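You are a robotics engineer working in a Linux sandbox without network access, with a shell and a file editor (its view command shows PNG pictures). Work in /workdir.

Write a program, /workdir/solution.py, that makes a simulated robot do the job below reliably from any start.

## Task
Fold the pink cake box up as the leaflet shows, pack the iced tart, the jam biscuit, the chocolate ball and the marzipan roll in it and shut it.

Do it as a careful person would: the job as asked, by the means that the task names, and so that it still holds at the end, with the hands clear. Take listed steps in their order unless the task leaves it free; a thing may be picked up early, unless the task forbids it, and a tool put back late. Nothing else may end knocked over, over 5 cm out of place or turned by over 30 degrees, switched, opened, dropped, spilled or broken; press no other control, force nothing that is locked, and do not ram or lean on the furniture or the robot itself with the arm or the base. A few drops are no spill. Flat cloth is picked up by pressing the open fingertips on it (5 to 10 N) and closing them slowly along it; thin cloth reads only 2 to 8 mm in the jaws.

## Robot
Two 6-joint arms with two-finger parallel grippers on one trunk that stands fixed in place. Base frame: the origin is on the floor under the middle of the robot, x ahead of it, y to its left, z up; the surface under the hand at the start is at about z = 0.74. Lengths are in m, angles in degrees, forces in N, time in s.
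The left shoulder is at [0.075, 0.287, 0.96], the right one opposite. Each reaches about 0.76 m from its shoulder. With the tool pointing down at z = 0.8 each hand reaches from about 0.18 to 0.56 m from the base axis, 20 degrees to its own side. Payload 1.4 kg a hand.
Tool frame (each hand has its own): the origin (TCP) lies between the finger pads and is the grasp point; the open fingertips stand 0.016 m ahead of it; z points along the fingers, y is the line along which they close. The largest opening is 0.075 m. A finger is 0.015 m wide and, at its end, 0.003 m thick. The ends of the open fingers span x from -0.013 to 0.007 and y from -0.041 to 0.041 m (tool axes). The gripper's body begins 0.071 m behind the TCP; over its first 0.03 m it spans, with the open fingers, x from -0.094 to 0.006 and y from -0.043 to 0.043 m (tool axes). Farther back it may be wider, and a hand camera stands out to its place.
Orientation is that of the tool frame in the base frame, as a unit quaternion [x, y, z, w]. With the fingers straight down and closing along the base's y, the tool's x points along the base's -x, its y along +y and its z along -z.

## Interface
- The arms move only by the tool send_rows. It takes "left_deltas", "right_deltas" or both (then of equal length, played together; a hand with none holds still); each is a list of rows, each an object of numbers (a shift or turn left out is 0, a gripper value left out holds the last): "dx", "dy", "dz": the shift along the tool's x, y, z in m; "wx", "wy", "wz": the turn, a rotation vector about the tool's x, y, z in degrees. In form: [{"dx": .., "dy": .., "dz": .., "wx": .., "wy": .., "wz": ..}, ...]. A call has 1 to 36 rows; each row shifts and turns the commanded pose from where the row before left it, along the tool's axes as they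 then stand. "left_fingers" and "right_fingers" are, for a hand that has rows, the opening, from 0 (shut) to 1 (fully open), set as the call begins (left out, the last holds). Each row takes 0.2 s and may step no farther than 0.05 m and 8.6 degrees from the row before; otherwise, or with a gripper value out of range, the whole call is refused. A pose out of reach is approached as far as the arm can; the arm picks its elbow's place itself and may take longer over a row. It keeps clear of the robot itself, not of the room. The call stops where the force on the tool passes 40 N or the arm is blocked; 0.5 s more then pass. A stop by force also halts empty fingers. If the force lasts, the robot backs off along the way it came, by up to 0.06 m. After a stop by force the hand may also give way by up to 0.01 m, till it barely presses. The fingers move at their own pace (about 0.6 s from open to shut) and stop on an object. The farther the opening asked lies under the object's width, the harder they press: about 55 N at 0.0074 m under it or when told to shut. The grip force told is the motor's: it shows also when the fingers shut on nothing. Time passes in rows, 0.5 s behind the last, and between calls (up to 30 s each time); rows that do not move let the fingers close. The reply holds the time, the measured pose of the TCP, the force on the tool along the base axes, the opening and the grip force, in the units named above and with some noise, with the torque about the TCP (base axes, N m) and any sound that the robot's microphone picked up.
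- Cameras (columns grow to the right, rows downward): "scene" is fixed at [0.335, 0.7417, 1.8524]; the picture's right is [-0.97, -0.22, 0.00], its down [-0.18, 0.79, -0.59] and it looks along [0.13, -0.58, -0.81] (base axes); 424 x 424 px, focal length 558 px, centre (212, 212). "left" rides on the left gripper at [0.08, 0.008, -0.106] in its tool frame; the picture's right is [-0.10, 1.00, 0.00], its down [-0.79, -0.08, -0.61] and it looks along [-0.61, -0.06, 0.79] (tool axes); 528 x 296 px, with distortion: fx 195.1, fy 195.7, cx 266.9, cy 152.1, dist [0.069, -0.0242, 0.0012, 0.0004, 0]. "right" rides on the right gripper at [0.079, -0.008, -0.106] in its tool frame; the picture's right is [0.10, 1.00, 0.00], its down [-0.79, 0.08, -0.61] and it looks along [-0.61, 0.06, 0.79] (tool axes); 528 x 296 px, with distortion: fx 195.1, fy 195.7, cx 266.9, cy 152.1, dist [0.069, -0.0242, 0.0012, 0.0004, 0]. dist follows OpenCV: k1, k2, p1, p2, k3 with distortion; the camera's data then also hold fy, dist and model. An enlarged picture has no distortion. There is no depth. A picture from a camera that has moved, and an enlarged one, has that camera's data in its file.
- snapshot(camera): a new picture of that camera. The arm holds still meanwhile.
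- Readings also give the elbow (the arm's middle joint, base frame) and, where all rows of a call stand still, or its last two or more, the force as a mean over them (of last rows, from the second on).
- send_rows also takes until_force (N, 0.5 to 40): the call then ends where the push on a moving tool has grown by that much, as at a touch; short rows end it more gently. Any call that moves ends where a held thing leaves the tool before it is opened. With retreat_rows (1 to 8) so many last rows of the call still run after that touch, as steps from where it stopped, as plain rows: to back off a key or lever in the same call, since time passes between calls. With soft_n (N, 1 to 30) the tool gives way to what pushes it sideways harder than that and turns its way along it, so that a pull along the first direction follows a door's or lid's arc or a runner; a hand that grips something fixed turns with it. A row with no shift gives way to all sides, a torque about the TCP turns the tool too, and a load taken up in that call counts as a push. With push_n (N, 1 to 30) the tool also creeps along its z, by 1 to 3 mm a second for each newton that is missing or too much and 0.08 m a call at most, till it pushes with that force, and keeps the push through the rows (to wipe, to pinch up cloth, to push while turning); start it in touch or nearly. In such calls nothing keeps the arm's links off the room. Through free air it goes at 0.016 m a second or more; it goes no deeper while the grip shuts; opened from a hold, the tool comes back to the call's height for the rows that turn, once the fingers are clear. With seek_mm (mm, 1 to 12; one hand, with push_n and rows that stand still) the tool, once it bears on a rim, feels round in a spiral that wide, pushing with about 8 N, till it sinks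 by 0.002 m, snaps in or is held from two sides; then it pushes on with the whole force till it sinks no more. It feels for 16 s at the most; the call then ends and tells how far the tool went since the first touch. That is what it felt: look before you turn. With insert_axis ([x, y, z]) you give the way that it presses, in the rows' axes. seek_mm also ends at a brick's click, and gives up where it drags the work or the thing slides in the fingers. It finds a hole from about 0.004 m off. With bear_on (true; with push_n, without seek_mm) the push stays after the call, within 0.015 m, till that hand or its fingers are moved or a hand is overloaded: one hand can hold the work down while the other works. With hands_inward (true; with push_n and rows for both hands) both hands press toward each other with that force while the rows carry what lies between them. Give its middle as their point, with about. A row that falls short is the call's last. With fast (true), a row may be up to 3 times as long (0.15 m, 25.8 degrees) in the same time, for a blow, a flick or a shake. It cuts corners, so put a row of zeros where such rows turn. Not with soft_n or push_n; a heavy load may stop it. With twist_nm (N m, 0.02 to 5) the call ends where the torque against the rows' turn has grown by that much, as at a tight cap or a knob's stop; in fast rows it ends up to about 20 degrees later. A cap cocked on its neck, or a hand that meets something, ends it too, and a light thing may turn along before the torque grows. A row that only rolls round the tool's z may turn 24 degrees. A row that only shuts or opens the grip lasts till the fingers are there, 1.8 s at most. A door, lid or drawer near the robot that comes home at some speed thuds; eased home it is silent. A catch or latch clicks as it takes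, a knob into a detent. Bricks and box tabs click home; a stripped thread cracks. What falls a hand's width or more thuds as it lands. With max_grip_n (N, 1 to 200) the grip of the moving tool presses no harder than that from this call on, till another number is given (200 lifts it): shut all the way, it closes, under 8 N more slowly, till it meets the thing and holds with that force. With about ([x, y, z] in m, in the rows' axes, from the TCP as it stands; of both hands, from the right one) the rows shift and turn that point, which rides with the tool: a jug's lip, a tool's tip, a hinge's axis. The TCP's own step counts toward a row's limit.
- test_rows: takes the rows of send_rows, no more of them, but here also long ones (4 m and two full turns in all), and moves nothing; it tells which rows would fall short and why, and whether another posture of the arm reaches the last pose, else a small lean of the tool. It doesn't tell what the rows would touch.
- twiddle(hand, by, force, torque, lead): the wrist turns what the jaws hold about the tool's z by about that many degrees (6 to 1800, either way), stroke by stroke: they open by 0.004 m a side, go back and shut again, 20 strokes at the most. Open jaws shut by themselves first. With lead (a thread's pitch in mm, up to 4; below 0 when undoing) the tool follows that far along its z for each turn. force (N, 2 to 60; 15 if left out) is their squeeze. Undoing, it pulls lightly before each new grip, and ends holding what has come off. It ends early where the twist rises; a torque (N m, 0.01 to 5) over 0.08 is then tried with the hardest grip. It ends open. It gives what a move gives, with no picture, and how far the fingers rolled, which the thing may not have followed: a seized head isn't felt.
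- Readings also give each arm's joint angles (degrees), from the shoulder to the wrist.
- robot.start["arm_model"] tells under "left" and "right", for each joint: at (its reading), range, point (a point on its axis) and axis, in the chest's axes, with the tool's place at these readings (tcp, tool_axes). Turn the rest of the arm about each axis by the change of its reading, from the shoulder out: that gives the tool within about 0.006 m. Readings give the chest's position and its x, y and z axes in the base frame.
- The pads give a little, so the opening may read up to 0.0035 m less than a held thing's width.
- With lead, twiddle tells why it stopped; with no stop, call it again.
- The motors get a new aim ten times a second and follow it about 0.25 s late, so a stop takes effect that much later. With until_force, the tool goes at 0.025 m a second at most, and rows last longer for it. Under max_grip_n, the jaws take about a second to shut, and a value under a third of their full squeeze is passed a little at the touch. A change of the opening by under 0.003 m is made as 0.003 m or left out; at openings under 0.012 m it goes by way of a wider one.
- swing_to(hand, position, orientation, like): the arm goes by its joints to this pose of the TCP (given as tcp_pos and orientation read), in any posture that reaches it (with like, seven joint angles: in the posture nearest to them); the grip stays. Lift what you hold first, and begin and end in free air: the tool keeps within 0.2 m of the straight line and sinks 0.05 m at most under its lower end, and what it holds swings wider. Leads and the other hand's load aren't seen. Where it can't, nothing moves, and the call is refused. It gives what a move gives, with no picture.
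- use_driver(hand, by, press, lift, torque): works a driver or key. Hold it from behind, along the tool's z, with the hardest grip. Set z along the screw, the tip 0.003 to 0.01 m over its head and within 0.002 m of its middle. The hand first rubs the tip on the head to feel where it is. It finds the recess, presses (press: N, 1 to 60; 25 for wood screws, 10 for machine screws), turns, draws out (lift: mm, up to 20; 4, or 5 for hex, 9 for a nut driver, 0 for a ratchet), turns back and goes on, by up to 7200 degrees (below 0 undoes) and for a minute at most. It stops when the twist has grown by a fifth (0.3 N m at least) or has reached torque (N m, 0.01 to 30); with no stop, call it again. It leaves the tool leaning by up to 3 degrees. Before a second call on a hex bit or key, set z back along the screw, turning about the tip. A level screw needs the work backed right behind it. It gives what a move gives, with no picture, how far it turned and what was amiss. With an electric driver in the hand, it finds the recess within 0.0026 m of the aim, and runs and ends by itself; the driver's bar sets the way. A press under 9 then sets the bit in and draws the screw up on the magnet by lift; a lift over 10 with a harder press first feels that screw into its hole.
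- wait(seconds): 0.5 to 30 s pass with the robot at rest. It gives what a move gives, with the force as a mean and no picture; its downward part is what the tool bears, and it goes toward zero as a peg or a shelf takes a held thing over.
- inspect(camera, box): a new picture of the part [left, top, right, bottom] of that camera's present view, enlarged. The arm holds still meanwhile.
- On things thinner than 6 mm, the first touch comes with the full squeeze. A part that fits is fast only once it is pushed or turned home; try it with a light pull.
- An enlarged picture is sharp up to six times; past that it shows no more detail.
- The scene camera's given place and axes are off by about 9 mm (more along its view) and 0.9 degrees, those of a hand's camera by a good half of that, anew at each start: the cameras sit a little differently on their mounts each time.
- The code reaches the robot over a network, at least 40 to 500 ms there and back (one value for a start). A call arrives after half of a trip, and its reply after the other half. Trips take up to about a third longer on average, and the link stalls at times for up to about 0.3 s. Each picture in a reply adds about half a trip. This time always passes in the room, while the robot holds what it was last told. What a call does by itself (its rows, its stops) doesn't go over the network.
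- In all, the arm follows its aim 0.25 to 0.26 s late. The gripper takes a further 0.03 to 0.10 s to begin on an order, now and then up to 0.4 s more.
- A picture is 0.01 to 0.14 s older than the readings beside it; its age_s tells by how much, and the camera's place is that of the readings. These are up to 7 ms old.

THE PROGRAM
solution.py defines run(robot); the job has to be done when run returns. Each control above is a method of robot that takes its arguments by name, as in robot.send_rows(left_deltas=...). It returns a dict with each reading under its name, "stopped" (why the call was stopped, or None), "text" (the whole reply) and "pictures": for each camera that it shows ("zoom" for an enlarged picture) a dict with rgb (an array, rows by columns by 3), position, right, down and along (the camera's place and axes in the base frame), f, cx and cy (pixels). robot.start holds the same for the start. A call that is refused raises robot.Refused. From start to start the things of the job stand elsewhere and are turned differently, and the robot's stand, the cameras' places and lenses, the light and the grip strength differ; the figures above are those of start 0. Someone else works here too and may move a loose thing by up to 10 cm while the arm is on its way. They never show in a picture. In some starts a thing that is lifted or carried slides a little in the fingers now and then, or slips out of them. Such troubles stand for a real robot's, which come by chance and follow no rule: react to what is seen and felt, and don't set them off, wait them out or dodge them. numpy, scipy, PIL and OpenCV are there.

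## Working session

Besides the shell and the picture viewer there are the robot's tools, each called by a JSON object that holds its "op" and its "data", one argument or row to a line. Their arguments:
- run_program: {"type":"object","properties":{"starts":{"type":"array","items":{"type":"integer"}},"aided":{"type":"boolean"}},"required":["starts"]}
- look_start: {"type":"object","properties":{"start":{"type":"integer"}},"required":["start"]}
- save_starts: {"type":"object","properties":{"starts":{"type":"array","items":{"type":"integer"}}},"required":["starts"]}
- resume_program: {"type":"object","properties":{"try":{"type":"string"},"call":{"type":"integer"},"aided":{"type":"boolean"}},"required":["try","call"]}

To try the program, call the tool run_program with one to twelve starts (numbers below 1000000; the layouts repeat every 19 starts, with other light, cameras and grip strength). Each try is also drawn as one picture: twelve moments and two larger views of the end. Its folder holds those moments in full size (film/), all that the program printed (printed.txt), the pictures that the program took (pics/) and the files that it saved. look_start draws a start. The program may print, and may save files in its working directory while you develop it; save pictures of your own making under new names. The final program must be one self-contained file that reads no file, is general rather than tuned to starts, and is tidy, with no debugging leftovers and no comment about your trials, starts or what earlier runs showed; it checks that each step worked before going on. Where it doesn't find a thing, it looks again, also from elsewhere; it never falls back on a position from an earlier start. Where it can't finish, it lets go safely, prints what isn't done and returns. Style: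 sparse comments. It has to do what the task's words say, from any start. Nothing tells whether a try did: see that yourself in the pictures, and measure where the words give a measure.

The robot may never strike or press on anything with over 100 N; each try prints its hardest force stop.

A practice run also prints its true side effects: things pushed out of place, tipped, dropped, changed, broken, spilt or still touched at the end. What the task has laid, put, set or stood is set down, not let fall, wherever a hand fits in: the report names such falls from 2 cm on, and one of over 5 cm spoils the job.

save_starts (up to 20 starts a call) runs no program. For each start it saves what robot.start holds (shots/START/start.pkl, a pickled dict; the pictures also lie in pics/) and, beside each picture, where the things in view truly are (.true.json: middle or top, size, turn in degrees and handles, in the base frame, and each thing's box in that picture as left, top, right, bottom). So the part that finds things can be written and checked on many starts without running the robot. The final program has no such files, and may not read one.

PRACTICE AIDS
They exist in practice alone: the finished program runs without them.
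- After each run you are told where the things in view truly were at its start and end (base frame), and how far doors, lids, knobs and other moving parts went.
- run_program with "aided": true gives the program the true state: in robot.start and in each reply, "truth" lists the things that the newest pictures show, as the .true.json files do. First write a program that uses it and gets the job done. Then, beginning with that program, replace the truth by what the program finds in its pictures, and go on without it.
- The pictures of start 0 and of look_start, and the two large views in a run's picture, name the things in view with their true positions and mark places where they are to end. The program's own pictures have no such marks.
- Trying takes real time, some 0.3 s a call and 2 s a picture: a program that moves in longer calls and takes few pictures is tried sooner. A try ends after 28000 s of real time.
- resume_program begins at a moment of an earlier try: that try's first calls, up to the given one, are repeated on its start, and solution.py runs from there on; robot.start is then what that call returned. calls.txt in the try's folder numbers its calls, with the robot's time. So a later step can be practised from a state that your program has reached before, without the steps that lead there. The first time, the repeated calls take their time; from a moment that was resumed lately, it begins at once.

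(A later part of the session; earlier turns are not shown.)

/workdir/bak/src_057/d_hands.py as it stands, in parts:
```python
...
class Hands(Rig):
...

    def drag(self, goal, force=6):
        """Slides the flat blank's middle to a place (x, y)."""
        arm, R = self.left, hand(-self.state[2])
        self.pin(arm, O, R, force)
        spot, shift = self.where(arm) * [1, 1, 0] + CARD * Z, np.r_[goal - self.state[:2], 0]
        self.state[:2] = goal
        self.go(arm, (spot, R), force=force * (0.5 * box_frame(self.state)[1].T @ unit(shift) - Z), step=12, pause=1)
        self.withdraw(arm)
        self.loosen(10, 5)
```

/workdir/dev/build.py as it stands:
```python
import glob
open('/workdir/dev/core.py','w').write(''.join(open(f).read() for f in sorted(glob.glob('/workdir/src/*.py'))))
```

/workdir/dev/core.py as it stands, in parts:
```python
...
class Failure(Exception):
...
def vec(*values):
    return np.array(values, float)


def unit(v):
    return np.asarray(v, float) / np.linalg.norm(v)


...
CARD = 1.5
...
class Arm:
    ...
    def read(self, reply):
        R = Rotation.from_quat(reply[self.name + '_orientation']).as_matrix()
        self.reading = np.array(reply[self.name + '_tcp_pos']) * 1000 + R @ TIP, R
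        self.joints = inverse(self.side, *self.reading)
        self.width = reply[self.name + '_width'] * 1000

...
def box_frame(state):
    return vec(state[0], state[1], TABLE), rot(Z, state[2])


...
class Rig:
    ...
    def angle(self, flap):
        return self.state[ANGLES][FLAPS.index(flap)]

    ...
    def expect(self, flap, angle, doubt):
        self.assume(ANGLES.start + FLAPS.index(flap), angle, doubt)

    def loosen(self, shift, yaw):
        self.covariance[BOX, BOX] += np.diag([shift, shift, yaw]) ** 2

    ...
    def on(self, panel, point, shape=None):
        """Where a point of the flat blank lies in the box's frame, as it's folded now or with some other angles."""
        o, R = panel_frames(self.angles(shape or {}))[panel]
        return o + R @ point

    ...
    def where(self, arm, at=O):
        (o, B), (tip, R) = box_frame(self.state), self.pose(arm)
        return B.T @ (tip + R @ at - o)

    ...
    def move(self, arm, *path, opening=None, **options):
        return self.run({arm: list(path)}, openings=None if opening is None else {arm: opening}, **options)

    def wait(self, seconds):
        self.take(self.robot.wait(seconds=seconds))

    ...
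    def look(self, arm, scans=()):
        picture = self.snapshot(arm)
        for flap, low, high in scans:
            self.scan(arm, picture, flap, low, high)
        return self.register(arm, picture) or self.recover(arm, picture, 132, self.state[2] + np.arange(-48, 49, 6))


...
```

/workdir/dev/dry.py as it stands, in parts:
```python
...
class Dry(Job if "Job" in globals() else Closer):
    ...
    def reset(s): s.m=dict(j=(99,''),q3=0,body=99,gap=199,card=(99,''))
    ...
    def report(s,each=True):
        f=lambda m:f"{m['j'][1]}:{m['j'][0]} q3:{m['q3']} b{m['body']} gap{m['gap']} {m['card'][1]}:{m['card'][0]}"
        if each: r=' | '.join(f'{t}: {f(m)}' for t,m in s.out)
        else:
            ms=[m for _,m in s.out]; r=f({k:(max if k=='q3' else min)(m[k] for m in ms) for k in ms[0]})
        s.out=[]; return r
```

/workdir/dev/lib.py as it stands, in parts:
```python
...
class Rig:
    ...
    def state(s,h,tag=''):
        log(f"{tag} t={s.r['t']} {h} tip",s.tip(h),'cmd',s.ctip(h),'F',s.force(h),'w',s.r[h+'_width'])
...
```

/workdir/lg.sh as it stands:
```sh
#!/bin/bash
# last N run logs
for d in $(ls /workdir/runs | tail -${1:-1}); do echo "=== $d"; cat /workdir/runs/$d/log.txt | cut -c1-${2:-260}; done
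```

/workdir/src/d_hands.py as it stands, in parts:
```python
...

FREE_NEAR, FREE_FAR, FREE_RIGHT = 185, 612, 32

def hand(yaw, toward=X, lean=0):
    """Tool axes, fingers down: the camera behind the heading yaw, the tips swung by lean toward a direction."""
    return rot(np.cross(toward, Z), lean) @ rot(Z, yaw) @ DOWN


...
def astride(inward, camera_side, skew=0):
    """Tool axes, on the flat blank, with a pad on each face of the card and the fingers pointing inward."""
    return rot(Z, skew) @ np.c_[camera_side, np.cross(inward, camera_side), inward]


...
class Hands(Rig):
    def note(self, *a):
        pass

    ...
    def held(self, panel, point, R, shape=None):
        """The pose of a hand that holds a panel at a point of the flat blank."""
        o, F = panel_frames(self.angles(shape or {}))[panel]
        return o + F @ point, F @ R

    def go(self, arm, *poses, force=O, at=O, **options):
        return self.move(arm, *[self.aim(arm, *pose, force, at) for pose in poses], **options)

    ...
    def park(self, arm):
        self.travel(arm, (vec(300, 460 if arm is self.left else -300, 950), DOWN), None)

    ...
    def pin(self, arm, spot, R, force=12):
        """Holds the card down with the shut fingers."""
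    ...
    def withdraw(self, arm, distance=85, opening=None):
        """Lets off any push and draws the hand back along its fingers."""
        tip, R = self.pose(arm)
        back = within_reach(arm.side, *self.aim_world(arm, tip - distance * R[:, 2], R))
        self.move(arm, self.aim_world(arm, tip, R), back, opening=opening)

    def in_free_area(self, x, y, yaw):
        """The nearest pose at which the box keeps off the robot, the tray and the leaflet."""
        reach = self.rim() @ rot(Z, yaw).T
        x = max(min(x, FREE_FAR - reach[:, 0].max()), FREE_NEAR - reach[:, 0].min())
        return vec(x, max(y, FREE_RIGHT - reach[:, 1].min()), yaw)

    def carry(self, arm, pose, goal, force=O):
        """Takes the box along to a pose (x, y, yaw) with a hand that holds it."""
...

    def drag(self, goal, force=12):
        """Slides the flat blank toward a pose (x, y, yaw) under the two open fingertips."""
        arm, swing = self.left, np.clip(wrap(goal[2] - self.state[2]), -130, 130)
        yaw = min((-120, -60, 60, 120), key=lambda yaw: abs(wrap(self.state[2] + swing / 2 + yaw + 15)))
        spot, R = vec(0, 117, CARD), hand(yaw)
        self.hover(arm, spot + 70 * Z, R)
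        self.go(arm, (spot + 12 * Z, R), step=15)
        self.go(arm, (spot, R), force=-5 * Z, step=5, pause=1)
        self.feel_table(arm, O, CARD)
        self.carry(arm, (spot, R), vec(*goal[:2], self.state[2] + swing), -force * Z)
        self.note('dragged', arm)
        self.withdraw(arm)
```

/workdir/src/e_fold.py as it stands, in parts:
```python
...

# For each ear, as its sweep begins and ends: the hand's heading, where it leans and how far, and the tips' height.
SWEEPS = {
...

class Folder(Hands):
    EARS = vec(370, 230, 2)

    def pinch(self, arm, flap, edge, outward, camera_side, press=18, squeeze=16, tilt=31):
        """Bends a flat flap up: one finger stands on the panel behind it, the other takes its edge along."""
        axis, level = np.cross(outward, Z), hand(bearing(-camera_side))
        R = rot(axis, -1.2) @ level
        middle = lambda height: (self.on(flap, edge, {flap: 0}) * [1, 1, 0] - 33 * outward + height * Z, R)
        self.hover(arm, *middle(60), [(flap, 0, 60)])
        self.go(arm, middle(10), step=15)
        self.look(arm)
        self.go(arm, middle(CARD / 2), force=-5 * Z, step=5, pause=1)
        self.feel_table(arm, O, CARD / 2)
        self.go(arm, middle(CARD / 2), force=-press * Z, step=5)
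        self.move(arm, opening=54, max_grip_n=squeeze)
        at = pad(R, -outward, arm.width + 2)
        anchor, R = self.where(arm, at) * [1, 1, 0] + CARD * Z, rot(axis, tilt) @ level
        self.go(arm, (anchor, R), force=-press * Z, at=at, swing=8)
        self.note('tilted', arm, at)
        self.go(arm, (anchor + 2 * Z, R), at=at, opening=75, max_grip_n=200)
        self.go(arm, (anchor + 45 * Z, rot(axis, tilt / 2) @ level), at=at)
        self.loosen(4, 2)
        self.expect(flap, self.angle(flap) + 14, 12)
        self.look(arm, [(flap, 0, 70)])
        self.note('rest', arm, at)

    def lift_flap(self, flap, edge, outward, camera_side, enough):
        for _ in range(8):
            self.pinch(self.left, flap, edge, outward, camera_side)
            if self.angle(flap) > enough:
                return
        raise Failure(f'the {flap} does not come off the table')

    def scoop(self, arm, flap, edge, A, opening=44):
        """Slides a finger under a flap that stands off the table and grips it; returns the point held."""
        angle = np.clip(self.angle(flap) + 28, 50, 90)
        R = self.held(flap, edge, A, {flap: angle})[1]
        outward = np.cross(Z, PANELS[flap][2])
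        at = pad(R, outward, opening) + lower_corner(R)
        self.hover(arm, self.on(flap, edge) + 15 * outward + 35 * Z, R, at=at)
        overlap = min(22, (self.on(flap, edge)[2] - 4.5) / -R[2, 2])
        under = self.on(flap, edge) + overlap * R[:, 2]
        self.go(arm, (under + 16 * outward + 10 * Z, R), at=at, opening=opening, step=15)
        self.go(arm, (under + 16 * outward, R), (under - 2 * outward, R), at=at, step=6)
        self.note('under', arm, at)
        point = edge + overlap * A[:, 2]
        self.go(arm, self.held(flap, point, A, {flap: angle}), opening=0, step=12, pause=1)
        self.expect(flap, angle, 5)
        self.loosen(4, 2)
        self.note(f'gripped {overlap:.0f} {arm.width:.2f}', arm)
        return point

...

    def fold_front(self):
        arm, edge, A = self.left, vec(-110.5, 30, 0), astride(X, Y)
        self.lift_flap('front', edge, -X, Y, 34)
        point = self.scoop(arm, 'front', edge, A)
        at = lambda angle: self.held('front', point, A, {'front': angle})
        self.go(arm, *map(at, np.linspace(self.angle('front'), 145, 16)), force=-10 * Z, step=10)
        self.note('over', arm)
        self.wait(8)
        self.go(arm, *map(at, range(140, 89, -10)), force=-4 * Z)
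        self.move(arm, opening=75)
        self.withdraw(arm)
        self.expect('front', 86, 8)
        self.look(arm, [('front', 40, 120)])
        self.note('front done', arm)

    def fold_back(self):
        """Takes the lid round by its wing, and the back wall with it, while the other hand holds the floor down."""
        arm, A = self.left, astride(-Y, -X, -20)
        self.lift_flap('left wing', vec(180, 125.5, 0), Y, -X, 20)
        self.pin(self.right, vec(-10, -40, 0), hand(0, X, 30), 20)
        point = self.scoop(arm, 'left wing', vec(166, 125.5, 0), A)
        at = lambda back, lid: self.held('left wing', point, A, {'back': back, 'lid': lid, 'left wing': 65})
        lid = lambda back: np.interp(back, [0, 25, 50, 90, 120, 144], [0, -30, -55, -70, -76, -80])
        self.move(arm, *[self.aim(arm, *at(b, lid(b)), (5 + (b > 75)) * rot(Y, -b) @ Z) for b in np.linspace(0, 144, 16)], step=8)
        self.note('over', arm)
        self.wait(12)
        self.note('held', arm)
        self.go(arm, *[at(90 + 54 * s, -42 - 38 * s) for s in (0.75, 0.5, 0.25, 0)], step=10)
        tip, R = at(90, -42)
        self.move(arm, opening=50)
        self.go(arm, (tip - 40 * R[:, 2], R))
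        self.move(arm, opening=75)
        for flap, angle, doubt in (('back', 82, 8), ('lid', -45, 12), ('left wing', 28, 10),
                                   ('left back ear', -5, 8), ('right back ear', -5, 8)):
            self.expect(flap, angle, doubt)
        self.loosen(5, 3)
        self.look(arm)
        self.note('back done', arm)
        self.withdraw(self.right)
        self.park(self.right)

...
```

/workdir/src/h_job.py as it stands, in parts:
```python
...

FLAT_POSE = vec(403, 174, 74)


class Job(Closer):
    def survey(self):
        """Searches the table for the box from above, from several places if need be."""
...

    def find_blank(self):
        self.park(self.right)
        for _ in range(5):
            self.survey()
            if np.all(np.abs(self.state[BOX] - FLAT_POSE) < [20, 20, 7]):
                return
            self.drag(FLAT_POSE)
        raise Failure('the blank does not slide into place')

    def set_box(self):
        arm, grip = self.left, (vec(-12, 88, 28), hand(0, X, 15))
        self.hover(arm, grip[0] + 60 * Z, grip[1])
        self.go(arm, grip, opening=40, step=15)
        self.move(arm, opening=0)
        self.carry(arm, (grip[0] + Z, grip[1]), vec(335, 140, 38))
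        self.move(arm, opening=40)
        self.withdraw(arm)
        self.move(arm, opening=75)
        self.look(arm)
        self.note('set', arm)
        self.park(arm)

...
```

View /workdir/m.png

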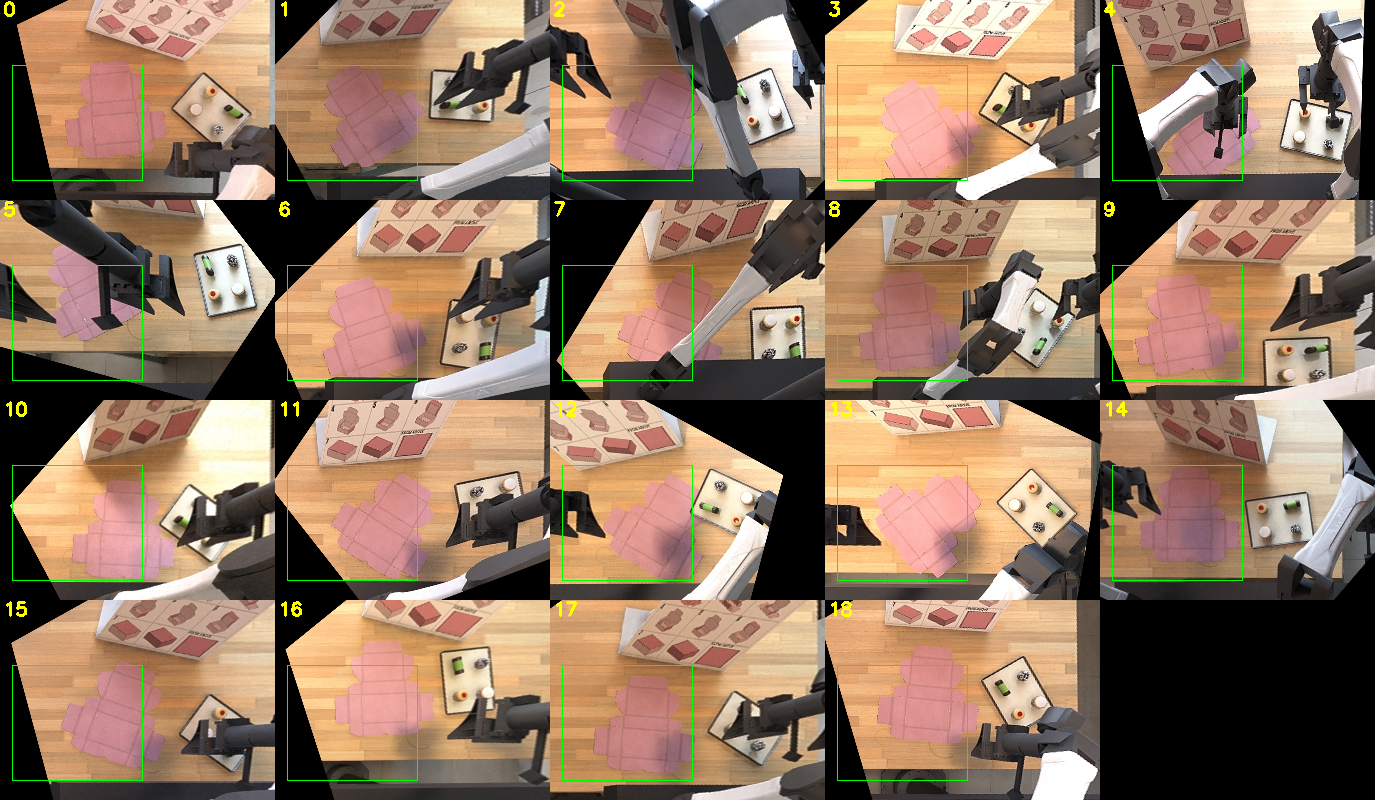

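```bash
cd /workdir; python3 - <<'EOF'
p='src/d_hands.py'; s=open(p).read()
a=s.index('    def drag(')
s=s[:a]+'''    def drag(self, goal, force=6):
        """Slides the flat blank's middle to a place (x, y)."""
        arm, R = self.left, hand(-self.state[2])
        self.pin(arm, O, R, force)
        spot, shift = self.where(arm) * [1, 1, 0] + CARD * Z, np.r_[goal - self.state[:2], 0]
        self.state[:2] = goal
        self.go(arm, (spot, R), force=force * (0.5 * box_frame(self.state)[1].T @ unit(shift) - Z), step=12, pause=1)
        self.withdraw(arm)
        self.loosen(10, 5)
'''
s=s.replace("185, 612, 32","180, 615, 32")
open(p,'w').write(s)
p='src/e_fold.py'; s=open(p).read()
s=s.replace("angle = np.clip(self.angle(flap) + 28, 50, 90)","angle = np.clip(self.angle(flap) * 1.3 + 23, 50, 85)")
open(p,'w').write(s)
EOF
python3 dev/build.py; cd dev; cat > d6.py <<'EOF'
from dry import *
import sys
for yaw,s,y in [(-60,-1,280),(-45,-1,280),(-30,-1,280),(-15,-1,280),(0,-1,280),(-30,1,200),(-15,1,200),(0,1,200),(15,1,200),(30,1,200),(45,1,200)]:
    g=Dry(420,y,yaw); g.state[:3]=g.in_free_area(420,y,yaw); L=g.left; g.park(g.right); g.park(L); g.reset(); g.skip=['front','lfe','rfe']
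    edge,A=vec(-110.5,30*s,0),astride(X,s*Y)
    g.pinch(L,'front',edge,-X,s*Y); a=g.report(False)
    g.expect('front',40,1); pt=g.scoop(L,'front',edge,A); b=g.report(False)
    g.go(L,*[g.held('front',pt,A,{'front':k}) for k in range(75,146,5)]); g.note('x'); c=g.report(False)
    print(np.rint(g.state[:3]),s,a[:20],'||',b[:20],'||',c)
EOF
python3 d6.py
```

```text
[405. 296. -60.] -1 lJ4:16 q3:121 b80 ga || lJ4:36 q3:124 b62 ga || lJ4:1 q3:123 b73 gap199 table:19
[379. 280. -45.] -1 lJ4:17 q3:134 b59 ga || lJ3:33 q3:142 b28 ga || lJ4:-5 q3:139 b44 gap199 table:19
[351. 280. -30.] -1 lJ4:17 q3:145 b42 ga || lJ3:18 q3:157 b5 gap || lJ4:-4 q3:153 b24 gap199 table:19
[340. 280. -15.] -1 lJ4:16 q3:151 b26 ga || lJ3:10 q3:165 b1 gap || lJ4:-4 q3:160 b26 gap199 table:19
[346. 280.   0.] -1 lJ4:16 q3:152 b30 ga || lJ3:8 q3:167 b-2 gap || lJ4:-5 q3:161 b23 gap199 table:19
[351. 242. -30.] 1 lJ6:6 q3:149 b29 gap || lJ6:-1 q3:163 b1 gap || lJ4:-5 q3:158 b23 gap199 table:19
[340. 236. -15.] 1 lJ4:16 q3:151 b16 ga || lJ3:9 q3:166 b-15 ga || lJ4:-5 q3:161 b10 gap199 table:19
[346. 229.   0.] 1 lJ4:16 q3:148 b30 ga || lJ3:14 q3:161 b-2 ga || lJ4:-6 q3:157 b23 gap199 table:19
[340. 236.  15.] 1 lJ4:16 q3:146 b26 ga || lJ3:18 q3:157 b1 gap || lJ4:-2 q3:153 b26 gap199 table:19
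[351. 229.  30.] 1 lJ4:16 q3:138 b42 ga || lJ3:30 q3:145 b5 gap || lJ4:1 q3:143 b24 gap199 table:19
[379. 209.  45.] 1 lJ4:16 q3:124 b59 ga || lJ4:38 q3:126 b28 ga || lJ4:5 q3:125 b44 gap199 table:19
```

```bash
cd /workdir; python3 - <<'EOF'
p='src/d_hands.py'; s=open(p).read()
s=s.replace("180, 615, 32","180, 628, 32")
open(p,'w').write(s)
p='src/e_fold.py'; s=open(p).read()
a=s.index('    def fold_front('); b=s.index('    def fold_back(')
s=s[:a]+'''    def fold_front(self):
        """Stands the front wall up, turns the box by it to where the wrist has room, and bends it well over."""
        arm = self.left
        for side in (1,) if self.state[2] > -12 else (-1, 1):
            edge, A = vec(-110.5, 30 * side, 0), astride(X, side * Y)
            if self.angle('front') < 36:
                self.lift_flap('front', edge, -X, side * Y, 36)
            point = self.scoop(arm, 'front', edge, A)
            at = lambda angle: self.held('front', point, A, {'front': angle})
            self.go(arm, *map(at, np.linspace(self.angle('front'), 90, 3)), force=-8 * Z, step=10)
            self.expect('front', 90, 3)
            self.carry(arm, (self.where(arm) + 3 * Z, at(90)[1]), BACK_POSE if side > 0 else vec(370, 240, 22))
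            self.note('carried', arm)
            top = 145 if side > 0 else 100
            self.go(arm, *map(at, np.linspace(90, top, 12)), force=-10 * Z, step=10)
            self.note('over', arm)
            self.wait(8)
            self.go(arm, *map(at, np.linspace(top, 90, 6)), force=-4 * Z)
            self.move(arm, opening=75)
            self.withdraw(arm)
            self.expect('front', sprung(top), 8)
            self.look(arm, [('front', 30, 120)])
            self.note('front done', arm)

'''+s[b:]
s=s.replace('''# For each ear, as''','''BACK_POSE = vec(403, 174, 75)
# For each ear, as''').replace('''class Folder(Hands):''','''def sprung(angle):
    """Where a crease comes to rest after it was held at an angle."""
    return 0.634 * angle - 5


class Folder(Hands):''')
open(p,'w').write(s)
p='src/h_job.py'; s=open(p).read()
a=s.index("    def find_blank"); b=s.index("    def set_box")
s=s[:a]+'''    def find_blank(self):
        self.park(self.right)
        for _ in range(4):
            self.survey()
            goal = self.in_free_area(420, 200 if self.state[2] > -12 else 280, self.state[2])[:2]
            if np.linalg.norm(self.state[:2] - goal) < 18:
                return
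            self.drag(goal)
        raise Failure('the blank does not slide into place')

'''+s[b:]
s=s.replace("FLAT_POSE = vec(403, 174, 74)\n\n\n","")
open(p,'w').write(s)
EOF
python3 dev/build.py
```

```text
(no output)
```

{"op": "run_program", "data": {
  "starts": [0,13],
  "aided": true
}}

```text
start 0: the program ran to its end; ended at 169 s after 126 calls; force stops 0; side effects: none; picture: runs/061_start0/film.png
truly, at the start (base frame, m): pink cake box middle [0.407, 0.15, 0.741], turned -84.0 degrees; iced tart middle [0.486, -0.153, 0.756], turned -41.0 degrees; pink cake box inside top [0.411, 0.15, 0.742], turned -84.0 degrees; jam biscuit middle [0.558, -0.216, 0.756], turned -41.0 degrees; chocolate ball middle [0.407, -0.244, 0.759], turned -41.0 degrees; marzipan roll middle [0.48, -0.307, 0.756], turned -35.0 degrees; cake sheet middle [0.483, -0.23, 0.744], turned -41.0 degrees; pink cake box front wall middle [0.323, 0.141, 0.741], turned to 0.0 degrees (shut 90.0, open 0.0); pink cake box right front ear middle [0.337, 0.028, 0.741], turned to -0.0 degrees (shut 90.0, open 0.0); pink cake box left front ear middle [0.312, 0.254, 0.741], turned to -0.0 degrees (shut 90.0, open 0.0); pink cake box right inner wall middle [0.426, -0.022, 0.741], turned to 0.0 degrees (shut 90.0, open 0.0); pink cake box right outer wall middle [0.42, 0.034, 0.741], turned to -0.0 degrees (shut 90.0, open 0.0); pink cake box right wall top middle [0.423, 0.005, 0.741], turned to 0.0 degrees (shut 90.0, open 0.0); pink cake box left outer wall middle [0.394, 0.266, 0.741], turned to -0.0 degrees (shut 90.0, open 0.0); pink cake box left wall top middle [0.391, 0.294, 0.741], turned to 0.0 degrees (shut 90.0, open 0.0); pink cake box back wall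 middle [0.491, 0.159, 0.741], turned to -0.0 degrees (shut 90.0, open 0.0)
truly, at the end (base frame, m): pink cake box middle [0.361, 0.223, 0.741], turned -88.0 degrees; iced tart middle [0.486, -0.153, 0.756], turned -41.0 degrees; pink cake box inside top [0.365, 0.224, 0.742], turned -88.0 degrees; jam biscuit middle [0.558, -0.216, 0.756], turned -41.0 degrees; chocolate ball middle [0.407, -0.244, 0.759], turned -41.0 degrees; marzipan roll middle [0.48, -0.307, 0.756], turned -35.0 degrees; pink cake box front wall middle [0.281, 0.22, 0.755], turned to 33.3 degrees (shut 90.0, open 0.0); pink cake box left front ear middle [0.278, 0.334, 0.754], turned to 0.0 degrees (shut 90.0, open 0.0); pink cake box left outer wall middle [0.357, 0.34, 0.741], turned to 0.2 degrees (shut 90.0, open 0.0); pink cake box left wall top middle [0.355, 0.369, 0.741], turned to -0.0 degrees (shut 90.0, open 0.0); pink cake box right front ear middle [0.287, 0.106, 0.754], turned to -0.0 degrees (shut 90.0, open 0.0); pink cake box back wall middle [0.446, 0.227, 0.741], turned to -0.0 degrees (shut 90.0, open 0.0); pink cake box left inner wall middle [0.354, 0.396, 0.741], turned to -0.0 degrees (shut 90.0, open 0.0); pink cake box right outer wall middle [0.366, 0.106, 0.741], turned to 0.1 degrees (shut 90.0, open 0.0); pink cake box left back ear middle [0.44, 0.341, 0.741], turned to 0.1 degrees (shut 90.0, open 0.0); pink cake box right wall top middle [0.367, 0.078, 0.741], turned to -0.0 degrees (shut 90.0, open 0.0)
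truly, parts that move: pink cake box front wall turns from 90 (shut) to 0 (open) degrees: 0 at the start, 0 to 65 on the way, 33.3 at the end; pink cake box right front ear turns from 90 (shut) to 0 (open) degrees: -0 at the start, -0 to -0 on the way, -0 at the end; pink cake box left front ear turns from 90 (shut) to 0 (open) degrees: -0 at the start, -0 to -0 on the way, 0 at the end; pink cake box right inner wall turns from 90 (shut) to 0 (open) degrees: 0 at the start, 0 to 0 on the way, 0 at the end; pink cake box right outer wall turns from 90 (shut) to 0 (open) degrees: -0 at the start, -0 to 0.4 on the way, 0.1 at the end; pink cake box right wall top turns from 90 (shut) to 0 (open) degrees: 0 at the start, 0 to 0 on the way, -0 at the end; pink cake box left outer wall turns from 90 (shut) to 0 (open) degrees: -0 at the start, -0 to 0.4 on the way, 0.2 at the end; pink cake box left wall top turns from 90 (shut) to 0 (open) degrees: 0 at the start, 0 to 0 on the way, -0 at the end
FAILED in fold_front

start 13: the program ran to its end; ended at 171 s after 126 calls; force stops 0; side effects: none; picture: runs/061_start13/film.png
truly, at the start (base frame, m): pink cake box middle [0.364, 0.221, 0.741], turned -141.0 degrees; iced tart middle [0.468, -0.179, 0.756], turned -45.0 degrees; pink cake box inside top [0.366, 0.217, 0.742], turned -141.0 degrees; jam biscuit middle [0.536, -0.247, 0.756], turned -45.0 degrees; chocolate ball middle [0.384, -0.265, 0.759], turned -45.0 degrees; marzipan roll middle [0.452, -0.332, 0.756], turned -39.0 degrees; pink cake box right back ear middle [0.328, 0.084, 0.741], turned to 0.0 degrees (shut 90.0, open 0.0); pink cake box right outer wall middle [0.273, 0.146, 0.741], turned to -0.0 degrees (shut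 90.0, open 0.0); pink cake box right wall top middle [0.251, 0.128, 0.741], turned to 0.0 degrees (shut 90.0, open 0.0); pink cake box right inner wall middle [0.23, 0.111, 0.741], turned to 0.0 degrees (shut 90.0, open 0.0); pink cake box back wall middle [0.417, 0.155, 0.741], turned to -0.0 degrees (shut 90.0, open 0.0); pink cake box right lid wing middle [0.393, 0.024, 0.741], turned to 0.0 degrees (shut 90.0, open 0.0); pink cake box right front ear middle [0.223, 0.212, 0.741], turned to -0.0 degrees (shut 90.0, open 0.0); pink cake box lid middle [0.47, 0.091, 0.741], turned to 0.0 degrees (shut 90.0, open 0.0); pink cake box front wall middle [0.31, 0.286, 0.741], turned to 0.0 degrees (shut 90.0, open 0.0); pink cake box left back ear middle [0.505, 0.229, 0.741], turned to 0.0 degrees (shut 90.0, open 0.0)
truly, at the end (base frame, m): pink cake box middle [0.387, 0.299, 0.741], turned -145.0 degrees; iced tart middle [0.468, -0.179, 0.756], turned -45.0 degrees; pink cake box inside top [0.389, 0.295, 0.742], turned -145.0 degrees; jam biscuit middle [0.536, -0.247, 0.756], turned -45.0 degrees; chocolate ball middle [0.384, -0.265, 0.759], turned -45.0 degrees; marzipan roll middle [0.452, -0.332, 0.756], turned -39.0 degrees; pink cake box front wall middle [0.34, 0.364, 0.755], turned to 34.1 degrees (shut 90.0, open 0.0); pink cake box right front ear middle [0.248, 0.297, 0.755], turned to 0.2 degrees (shut 90.0, open 0.0); pink cake box right outer wall middle [0.291, 0.231, 0.741], turned to 0.2 degrees (shut 90.0, open 0.0); pink cake box left front ear middle [0.434, 0.429, 0.755], turned to -0.0 degrees (shut 90.0, open 0.0); pink cake box back wall middle [0.436, 0.23, 0.741], turned to -0.0 degrees (shut 90.0, open 0.0); pink cake box left outer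 wall middle [0.482, 0.367, 0.741], turned to 0.1 degrees (shut 90.0, open 0.0); pink cake box right back ear middle [0.342, 0.165, 0.741], turned to 0.0 degrees (shut 90.0, open 0.0); pink cake box left wall top middle [0.505, 0.383, 0.741], turned to -0.0 degrees (shut 90.0, open 0.0); pink cake box left back ear middle [0.528, 0.297, 0.741], turned to 0.2 degrees (shut 90.0, open 0.0); pink cake box left inner wall middle [0.528, 0.399, 0.741], turned to -0.0 degrees (shut 90.0, open 0.0)
truly, parts that move: pink cake box right back ear turns from 90 (shut) to 0 (open) degrees: 0 at the start, 0 to 0 on the way, 0 at the end; pink cake box right outer wall turns from 90 (shut) to 0 (open) degrees: -0 at the start, -0 to 0.2 on the way, 0.2 at the end; pink cake box right wall top turns from 90 (shut) to 0 (open) degrees: 0 at the start, 0 to 0 on the way, 0 at the end; pink cake box right inner wall turns from 90 (shut) to 0 (open) degrees: 0 at the start, 0 to 0 on the way, 0 at the end; pink cake box back wall turns from 90 (shut) to 0 (open) degrees: -0 at the start, -0 to -0 on the way, -0 at the end; pink cake box right lid wing turns from 90 (shut) to 0 (open) degrees: 0 at the start, 0 to 0.1 on the way, 0.1 at the end; pink cake box right front ear turns from 90 (shut) to 0 (open) degrees: -0 at the start, -0 to 0.2 on the way, 0.2 at the end; pink cake box lid turns from 90 (shut) to 0 (open) degrees: 0 at the start, 0 to 0 on the way, 0 at the end
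FAILED in fold_front
```

```bash
cd /workdir; ./lg.sh 2 130 | grep -v "^ *\(File\|try\|~\|raise\|self\)" | grep -v "touch\|rest" ; grep -h "rest\|touch" runs/061_start0/log.txt | cut -c1-100 | head -8
```

```text
=== 061_start0
5 3s found l [-55.8  41.2 214.7] f [-0. -0.  0.] w75 |  | [407 150   6]  [404 146   5]
17 22s found l [-22.1 -23.4 211.5] f [-0.  0.  0.] w74 |  | [372 211   2]  [367 208   1]
29 40s found l [-17.1 -40.5 211.3] f [-0.  0.  0.] w74 |  | [365 226   2]  [360 224   0]
== ck find_blank call 29 t 39.5
38 60s tilted l [-39.7  28.3  -1.9] f [ -1.6  -0.1 -16.4] w56 | front=13(-0) | [364 226   2]  [359 223   1]
50 78s tilted l [-41.6  28.5  -1.1] f [ -1.7   0.1 -17.4] w56 | front=47(15) | [369 225   2]  [358 223   1]
62 95s tilted l [-46.   28.9   0.9] f [ -1.6  -0.1 -17.9] w54 | front=57(26) | [370 225   2]  [362 223   1]
74 112s tilted l [-43.3  28.6   0.4] f [ -1.6  -0.2 -17.1] w54 | front=63(28) | [368 225   2]  [362 223   1]
86 126s tilted l [-46.6  28.3   0.8] f [ -1.4  -0.2 -16.8] w53 | front=62(31) | [366 224   2]  [360 222   1]
98 139s tilted l [-43.9  28.1   0.8] f [ -1.7  -0.1 -18.7] w54 | front=65(32) | [366 224   2]  [358 221   1]
110 152s tilted l [-44.1  26.4   0.2] f [ -1.5  -0.2 -17.4] w54 | front=64(34) | [365 224   2]  [358 219   1]
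122 166s tilted l [-47.   28.2   0.3] f [ -1.3  -0.3 -16.9] w54 | front=64(35) | [361 223   2]  [357 219   1]
Traceback (most recent call last):
core.Failure: the front does not come off the table

=== 061_start13
5 4s found l [ 16.2 -33.4 213.3] f [0. 0. 0.] w75 |  | [364 221 -51]  [360 225 -51]
17 24s found l [ 28.  -75.9 215.1] f [0. 0. 0.] w75 |  | [392 255 -52]  [386 259 -52]
29 42s found l [ 32.5 -95.2 212.3] f [-0. -0.  0.] w75 |  | [407 272 -53]  [396 275 -53]
== ck find_blank call 29 t 42.5
38 63s tilted l [-51.4 -28.9   1.7] f [ -1.6   0.3 -18.2] w54 | front=36(-0) | [405 274 -53]  [395 275 -53]
50 81s tilted l [-48.5 -29.2   1.3] f [ -1.5   0.2 -17.2] w55 | front=51(13) | [404 275 -53]  [394 277 -53]
62 96s tilted l [-49.9 -29.4   1.5] f [ -1.6   0.3 -17.6] w54 | front=55(24) | [402 278 -53]  [392 279 -53]
74 110s tilted l [-46.2 -29.2   1.4] f [ -1.7   0.4 -17.8] w54 | front=62(25) | [399 282 -53]  [390 283 -53]
86 125s tilted l [-47.7 -29.2   1.1] f [ -1.6   0.5 -17. ] w53 | front=62(29) | [397 285 -54]  [387 286 -54]
98 139s tilted l [-46.5 -28.7   0.9] f [ -1.7   0.5 -17.7] w54 | front=64(32) | [394 288 -54]  [386 289 -54]
  look#101 l ok=True shift 6.1 q 136 [0.01, 0.01]
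110 153s tilted l [-47.5 -29.5   1.2] f [ -1.7   0.6 -17.4] w53 | front=66(33) | [390 293 -54]  [382 294 -54]
  look#113 l ok=True shift 7.6 q 137 [0.01, 0.01]
122 168s tilted l [-47.9 -31.2   0.9] f [ -1.5   0.6 -16.4] w54 | front=65(34) | [387 299 -55]  [379 299 -54]
  look#125 l ok=True shift 7.5 q 135 [0.0, 0.01]
Traceback (most recent call last):
core.Failure: the front does not come off the table

34 51s touch 0.3 |  | [365 226   2]  [359 223   1]
41 63s rest l [-41.1  28.3  48. ] f [-0.  0.  0.] w74 | front=13(14) | [364 226   2]  [358 223   1]
46 69s touch 0.4 | front=13(15) | [364 226   2]  [358 223   1]
53 81s rest l [-46.8  28.2  46.2] f [ 0.  0. -0.] w75 | front=23(35) | [370 226   2]  [360 224   1]
58 87s touch 0.6 | front=23(26) | [370 226   2]  [361 223   1]
65 98s rest l [-46.5  27.8  48.4] f [ 0.  0. -0.] w75 | front=25(29) | [371 225   2]  [362 223   1]
70 104s touch 0.3 | front=25(28) | [371 225   2]  [362 223   1]
77 115s rest l [-43.6  29.4  47.2] f [ 0. -0. -0.] w74 | front=29(31) | [369 225   2]  [360 222   1]
```

```bash
cd /workdir; python3 - <<'EOF'
p='src/e_fold.py'; s=open(p).read()
s=s.replace("middle = lambda height: (self.on(flap, edge, {flap: 0}) * [1, 1, 0] - 33 * outward + height * Z, R)",
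"middle = lambda height: (self.on(flap, edge, {flap: 0.85 * self.angle(flap)}) * [1, 1, 0] - 33 * outward + height * Z, R)")
s=s.replace("self.move(arm, opening=54, max_grip_n=squeeze)","self.move(arm, opening=54 - np.clip(self.angle(flap) - 8, 0, 20) / 2, max_grip_n=squeeze)")
s=s.replace('''        for _ in range(8):
            self.pinch(self.left, flap, edge, outward, camera_side)
            if self.angle(flap) > enough:
                return''','''        for count in range(8):
            self.pinch(self.left, flap, edge, outward, camera_side)
            if self.angle(flap) > enough * min(1, 1.3 - count / 10):
                return''')
s=s.replace("self.angle(flap) * 1.3 + 23, 50, 85","self.angle(flap) * 1.25 + 25, 50, 85")
open(p,'w').write(s)
p='src/h_job.py'; s=open(p).read()
s=s.replace("< 18:","< 25:")
open(p,'w').write(s)
p='src/d_hands.py'; s=open(p).read()
s=s.replace("force * (0.5 * box_frame","force * (0.8 * box_frame")
open(p,'w').write(s)
EOF
python3 dev/build.py
```

```text
(no output)
```

{"op": "run_program", "data": {
  "starts": [0,13],
  "aided": true
}}

```text
start 0: the program ran to its end; ended at 102 s after 61 calls; force stops 0; side effects: none; picture: runs/062_start0/film.png
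truly, at the start (base frame, m): pink cake box middle [0.407, 0.15, 0.741], turned -84.0 degrees; iced tart middle [0.486, -0.153, 0.756], turned -41.0 degrees; pink cake box inside top [0.411, 0.15, 0.742], turned -84.0 degrees; jam biscuit middle [0.558, -0.216, 0.756], turned -41.0 degrees; chocolate ball middle [0.407, -0.244, 0.759], turned -41.0 degrees; marzipan roll middle [0.48, -0.307, 0.756], turned -35.0 degrees; cake sheet middle [0.483, -0.23, 0.744], turned -41.0 degrees; pink cake box front wall middle [0.323, 0.141, 0.741], turned to 0.0 degrees (shut 90.0, open 0.0); pink cake box right front ear middle [0.337, 0.028, 0.741], turned to -0.0 degrees (shut 90.0, open 0.0); pink cake box left front ear middle [0.312, 0.254, 0.741], turned to -0.0 degrees (shut 90.0, open 0.0); pink cake box right inner wall middle [0.426, -0.022, 0.741], turned to 0.0 degrees (shut 90.0, open 0.0); pink cake box right outer wall middle [0.42, 0.034, 0.741], turned to -0.0 degrees (shut 90.0, open 0.0); pink cake box right wall top middle [0.423, 0.005, 0.741], turned to 0.0 degrees (shut 90.0, open 0.0); pink cake box left outer wall middle [0.394, 0.266, 0.741], turned to -0.0 degrees (shut 90.0, open 0.0); pink cake box left wall top middle [0.391, 0.294, 0.741], turned to 0.0 degrees (shut 90.0, open 0.0); pink cake box back wall middle [0.491, 0.159, 0.741], turned to -0.0 degrees (shut 90.0, open 0.0)
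truly, at the end (base frame, m): pink cake box middle [0.396, 0.215, 0.741], turned -88.0 degrees; iced tart middle [0.486, -0.153, 0.756], turned -41.0 degrees; pink cake box inside top [0.4, 0.215, 0.742], turned -88.0 degrees; jam biscuit middle [0.558, -0.216, 0.756], turned -41.0 degrees; chocolate ball middle [0.407, -0.244, 0.759], turned -41.0 degrees; marzipan roll middle [0.48, -0.307, 0.756], turned -35.0 degrees; pink cake box left inner wall middle [0.391, 0.388, 0.741], turned to -0.0 degrees (shut 90.0, open 0.0); pink cake box left wall top middle [0.392, 0.36, 0.741], turned to -0.0 degrees (shut 90.0, open 0.0); pink cake box left outer wall middle [0.392, 0.332, 0.741], turned to 0.2 degrees (shut 90.0, open 0.0); pink cake box left front ear middle [0.312, 0.326, 0.751], turned to 0.0 degrees (shut 90.0, open 0.0); pink cake box left back ear middle [0.475, 0.331, 0.741], turned to 1.0 degrees (shut 90.0, open 0.0); pink cake box front wall middle [0.314, 0.212, 0.751], turned to 23.3 degrees (shut 90.0, open 0.0); pink cake box back wall middle [0.48, 0.217, 0.741], turned to -0.0 degrees (shut 90.0, open 0.0); pink cake box left lid wing middle [0.563, 0.321, 0.741], turned to 0.1 degrees (shut 90.0, open 0.0); pink cake box lid middle [0.564, 0.219, 0.741], turned to 0.0 degrees (shut 90.0, open 0.0); pink cake box right front ear middle [0.318, 0.098, 0.751], turned to 0.0 degrees (shut 90.0, open 0.0)
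truly, parts that move: pink cake box front wall turns from 90 (shut) to 0 (open) degrees: 0 at the start, 0 to 43.4 on the way, 23.3 at the end; pink cake box right front ear turns from 90 (shut) to 0 (open) degrees: -0 at the start, -0 to -0 on the way, 0 at the end; pink cake box left front ear turns from 90 (shut) to 0 (open) degrees: -0 at the start, -0 to -0 on the way, 0 at the end; pink cake box right inner wall turns from 90 (shut) to 0 (open) degrees: 0 at the start, 0 to 0 on the way, -0 at the end; pink cake box right outer wall turns from 90 (shut) to 0 (open) degrees: -0 at the start, -0 to 0.3 on the way, 0.1 at the end; pink cake box right wall top turns from 90 (shut) to 0 (open) degrees: 0 at the start, 0 to 0 on the way, -0 at the end; pink cake box left outer wall turns from 90 (shut) to 0 (open) degrees: -0 at the start, -0 to 0.6 on the way, 0.2 at the end; pink cake box left wall top turns from 90 (shut) to 0 (open) degrees: 0 at the start, 0 to 0 on the way, -0 at the end
FAILED in fold_back

start 13: the program ran to its end; ended at 440 s after 243 calls; force stops 0; side effects: cakebox is still touched; picture: runs/062_start13/film.png
truly, at the start (base frame, m): pink cake box middle [0.364, 0.221, 0.741], turned -141.0 degrees; iced tart middle [0.468, -0.179, 0.756], turned -45.0 degrees; pink cake box inside top [0.366, 0.217, 0.742], turned -141.0 degrees; jam biscuit middle [0.536, -0.247, 0.756], turned -45.0 degrees; chocolate ball middle [0.384, -0.265, 0.759], turned -45.0 degrees; marzipan roll middle [0.452, -0.332, 0.756], turned -39.0 degrees; pink cake box right back ear middle [0.328, 0.084, 0.741], turned to 0.0 degrees (shut 90.0, open 0.0); pink cake box right outer wall middle [0.273, 0.146, 0.741], turned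 to -0.0 degrees (shut 90.0, open 0.0); pink cake box right wall top middle [0.251, 0.128, 0.741], turned to 0.0 degrees (shut 90.0, open 0.0); pink cake box right inner wall middle [0.23, 0.111, 0.741], turned to 0.0 degrees (shut 90.0, open 0.0); pink cake box back wall middle [0.417, 0.155, 0.741], turned to -0.0 degrees (shut 90.0, open 0.0); pink cake box right lid wing middle [0.393, 0.024, 0.741], turned to 0.0 degrees (shut 90.0, open 0.0); pink cake box right front ear middle [0.223, 0.212, 0.741], turned to -0.0 degrees (shut 90.0, open 0.0); pink cake box lid middle [0.47, 0.091, 0.741], turned to 0.0 degrees (shut 90.0, open 0.0); pink cake box front wall middle [0.31, 0.286, 0.741], turned to 0.0 degrees (shut 90.0, open 0.0); pink cake box left back ear middle [0.505, 0.229, 0.741], turned to 0.0 degrees (shut 90.0, open 0.0)
truly, at the end (base frame, m): pink cake box middle [0.383, 0.215, 0.741], turned -90.0 degrees; iced tart middle [0.468, -0.179, 0.756], turned -45.0 degrees; pink cake box inside top [0.387, 0.215, 0.742], turned -90.0 degrees; jam biscuit middle [0.536, -0.247, 0.756], turned -45.0 degrees; chocolate ball middle [0.384, -0.265, 0.759], turned -45.0 degrees; marzipan roll middle [0.452, -0.332, 0.756], turned -39.0 degrees; pink cake box left front ear middle [0.344, 0.303, 0.77], turned to 89.9 degrees (shut 90.0, open 0.0); pink cake box left back ear middle [0.43, 0.305, 0.775], turned to 86.8 degrees (shut 90.0, open 0.0); pink cake box left outer wall middle [0.382, 0.332, 0.741], turned to 0.1 degrees (shut 90.0, open 0.0); pink cake box right inner wall middle [0.384, 0.042, 0.741], turned to -0.0 degrees (shut 90.0, open 0.0); pink cake box left wall top middle [0.382, 0.36, 0.741], turned to 0.0 degrees (shut 90.0, open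 0.0); pink cake box front wall middle [0.319, 0.214, 0.766], turned to 78.9 degrees (shut 90.0, open 0.0); pink cake box back wall middle [0.454, 0.215, 0.764], turned to 61.6 degrees (shut 90.0, open 0.0); pink cake box right wall top middle [0.384, 0.07, 0.741], turned to 0.0 degrees (shut 90.0, open 0.0); pink cake box right back ear middle [0.454, 0.101, 0.762], turned to -1.1 degrees (shut 90.0, open 0.0); pink cake box right outer wall middle [0.384, 0.098, 0.741], turned to 0.2 degrees (shut 90.0, open 0.0)
truly, parts that move: pink cake box right back ear turns from 90 (shut) to 0 (open) degrees: 0 at the start, -2.2 to 1 on the way, -1.1 at the end; pink cake box right outer wall turns from 90 (shut) to 0 (open) degrees: -0 at the start, -0 to 0.9 on the way, 0.2 at the end; pink cake box right wall top turns from 90 (shut) to 0 (open) degrees: 0 at the start, 0 to 0 on the way, 0 at the end; pink cake box right inner wall turns from 90 (shut) to 0 (open) degrees: 0 at the start, 0 to 0 on the way, -0 at the end; pink cake box back wall turns from 90 (shut) to 0 (open) degrees: -0 at the start, -0.4 to 138.3 on the way, 61.6 at the end; pink cake box right lid wing turns from 90 (shut) to 0 (open) degrees: 0 at the start, 0 to 0.9 on the way, 0.8 at the end; pink cake box right front ear turns from 90 (shut) to 0 (open) degrees: -0 at the start, -9.1 to 145.2 on the way, 86.5 at the end; pink cake box lid turns from 90 (shut) to 0 (open) degrees: 0 at the start, -71.3 to 0.4 on the way, -35.8 at the end
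FAILED in fold_ears
```

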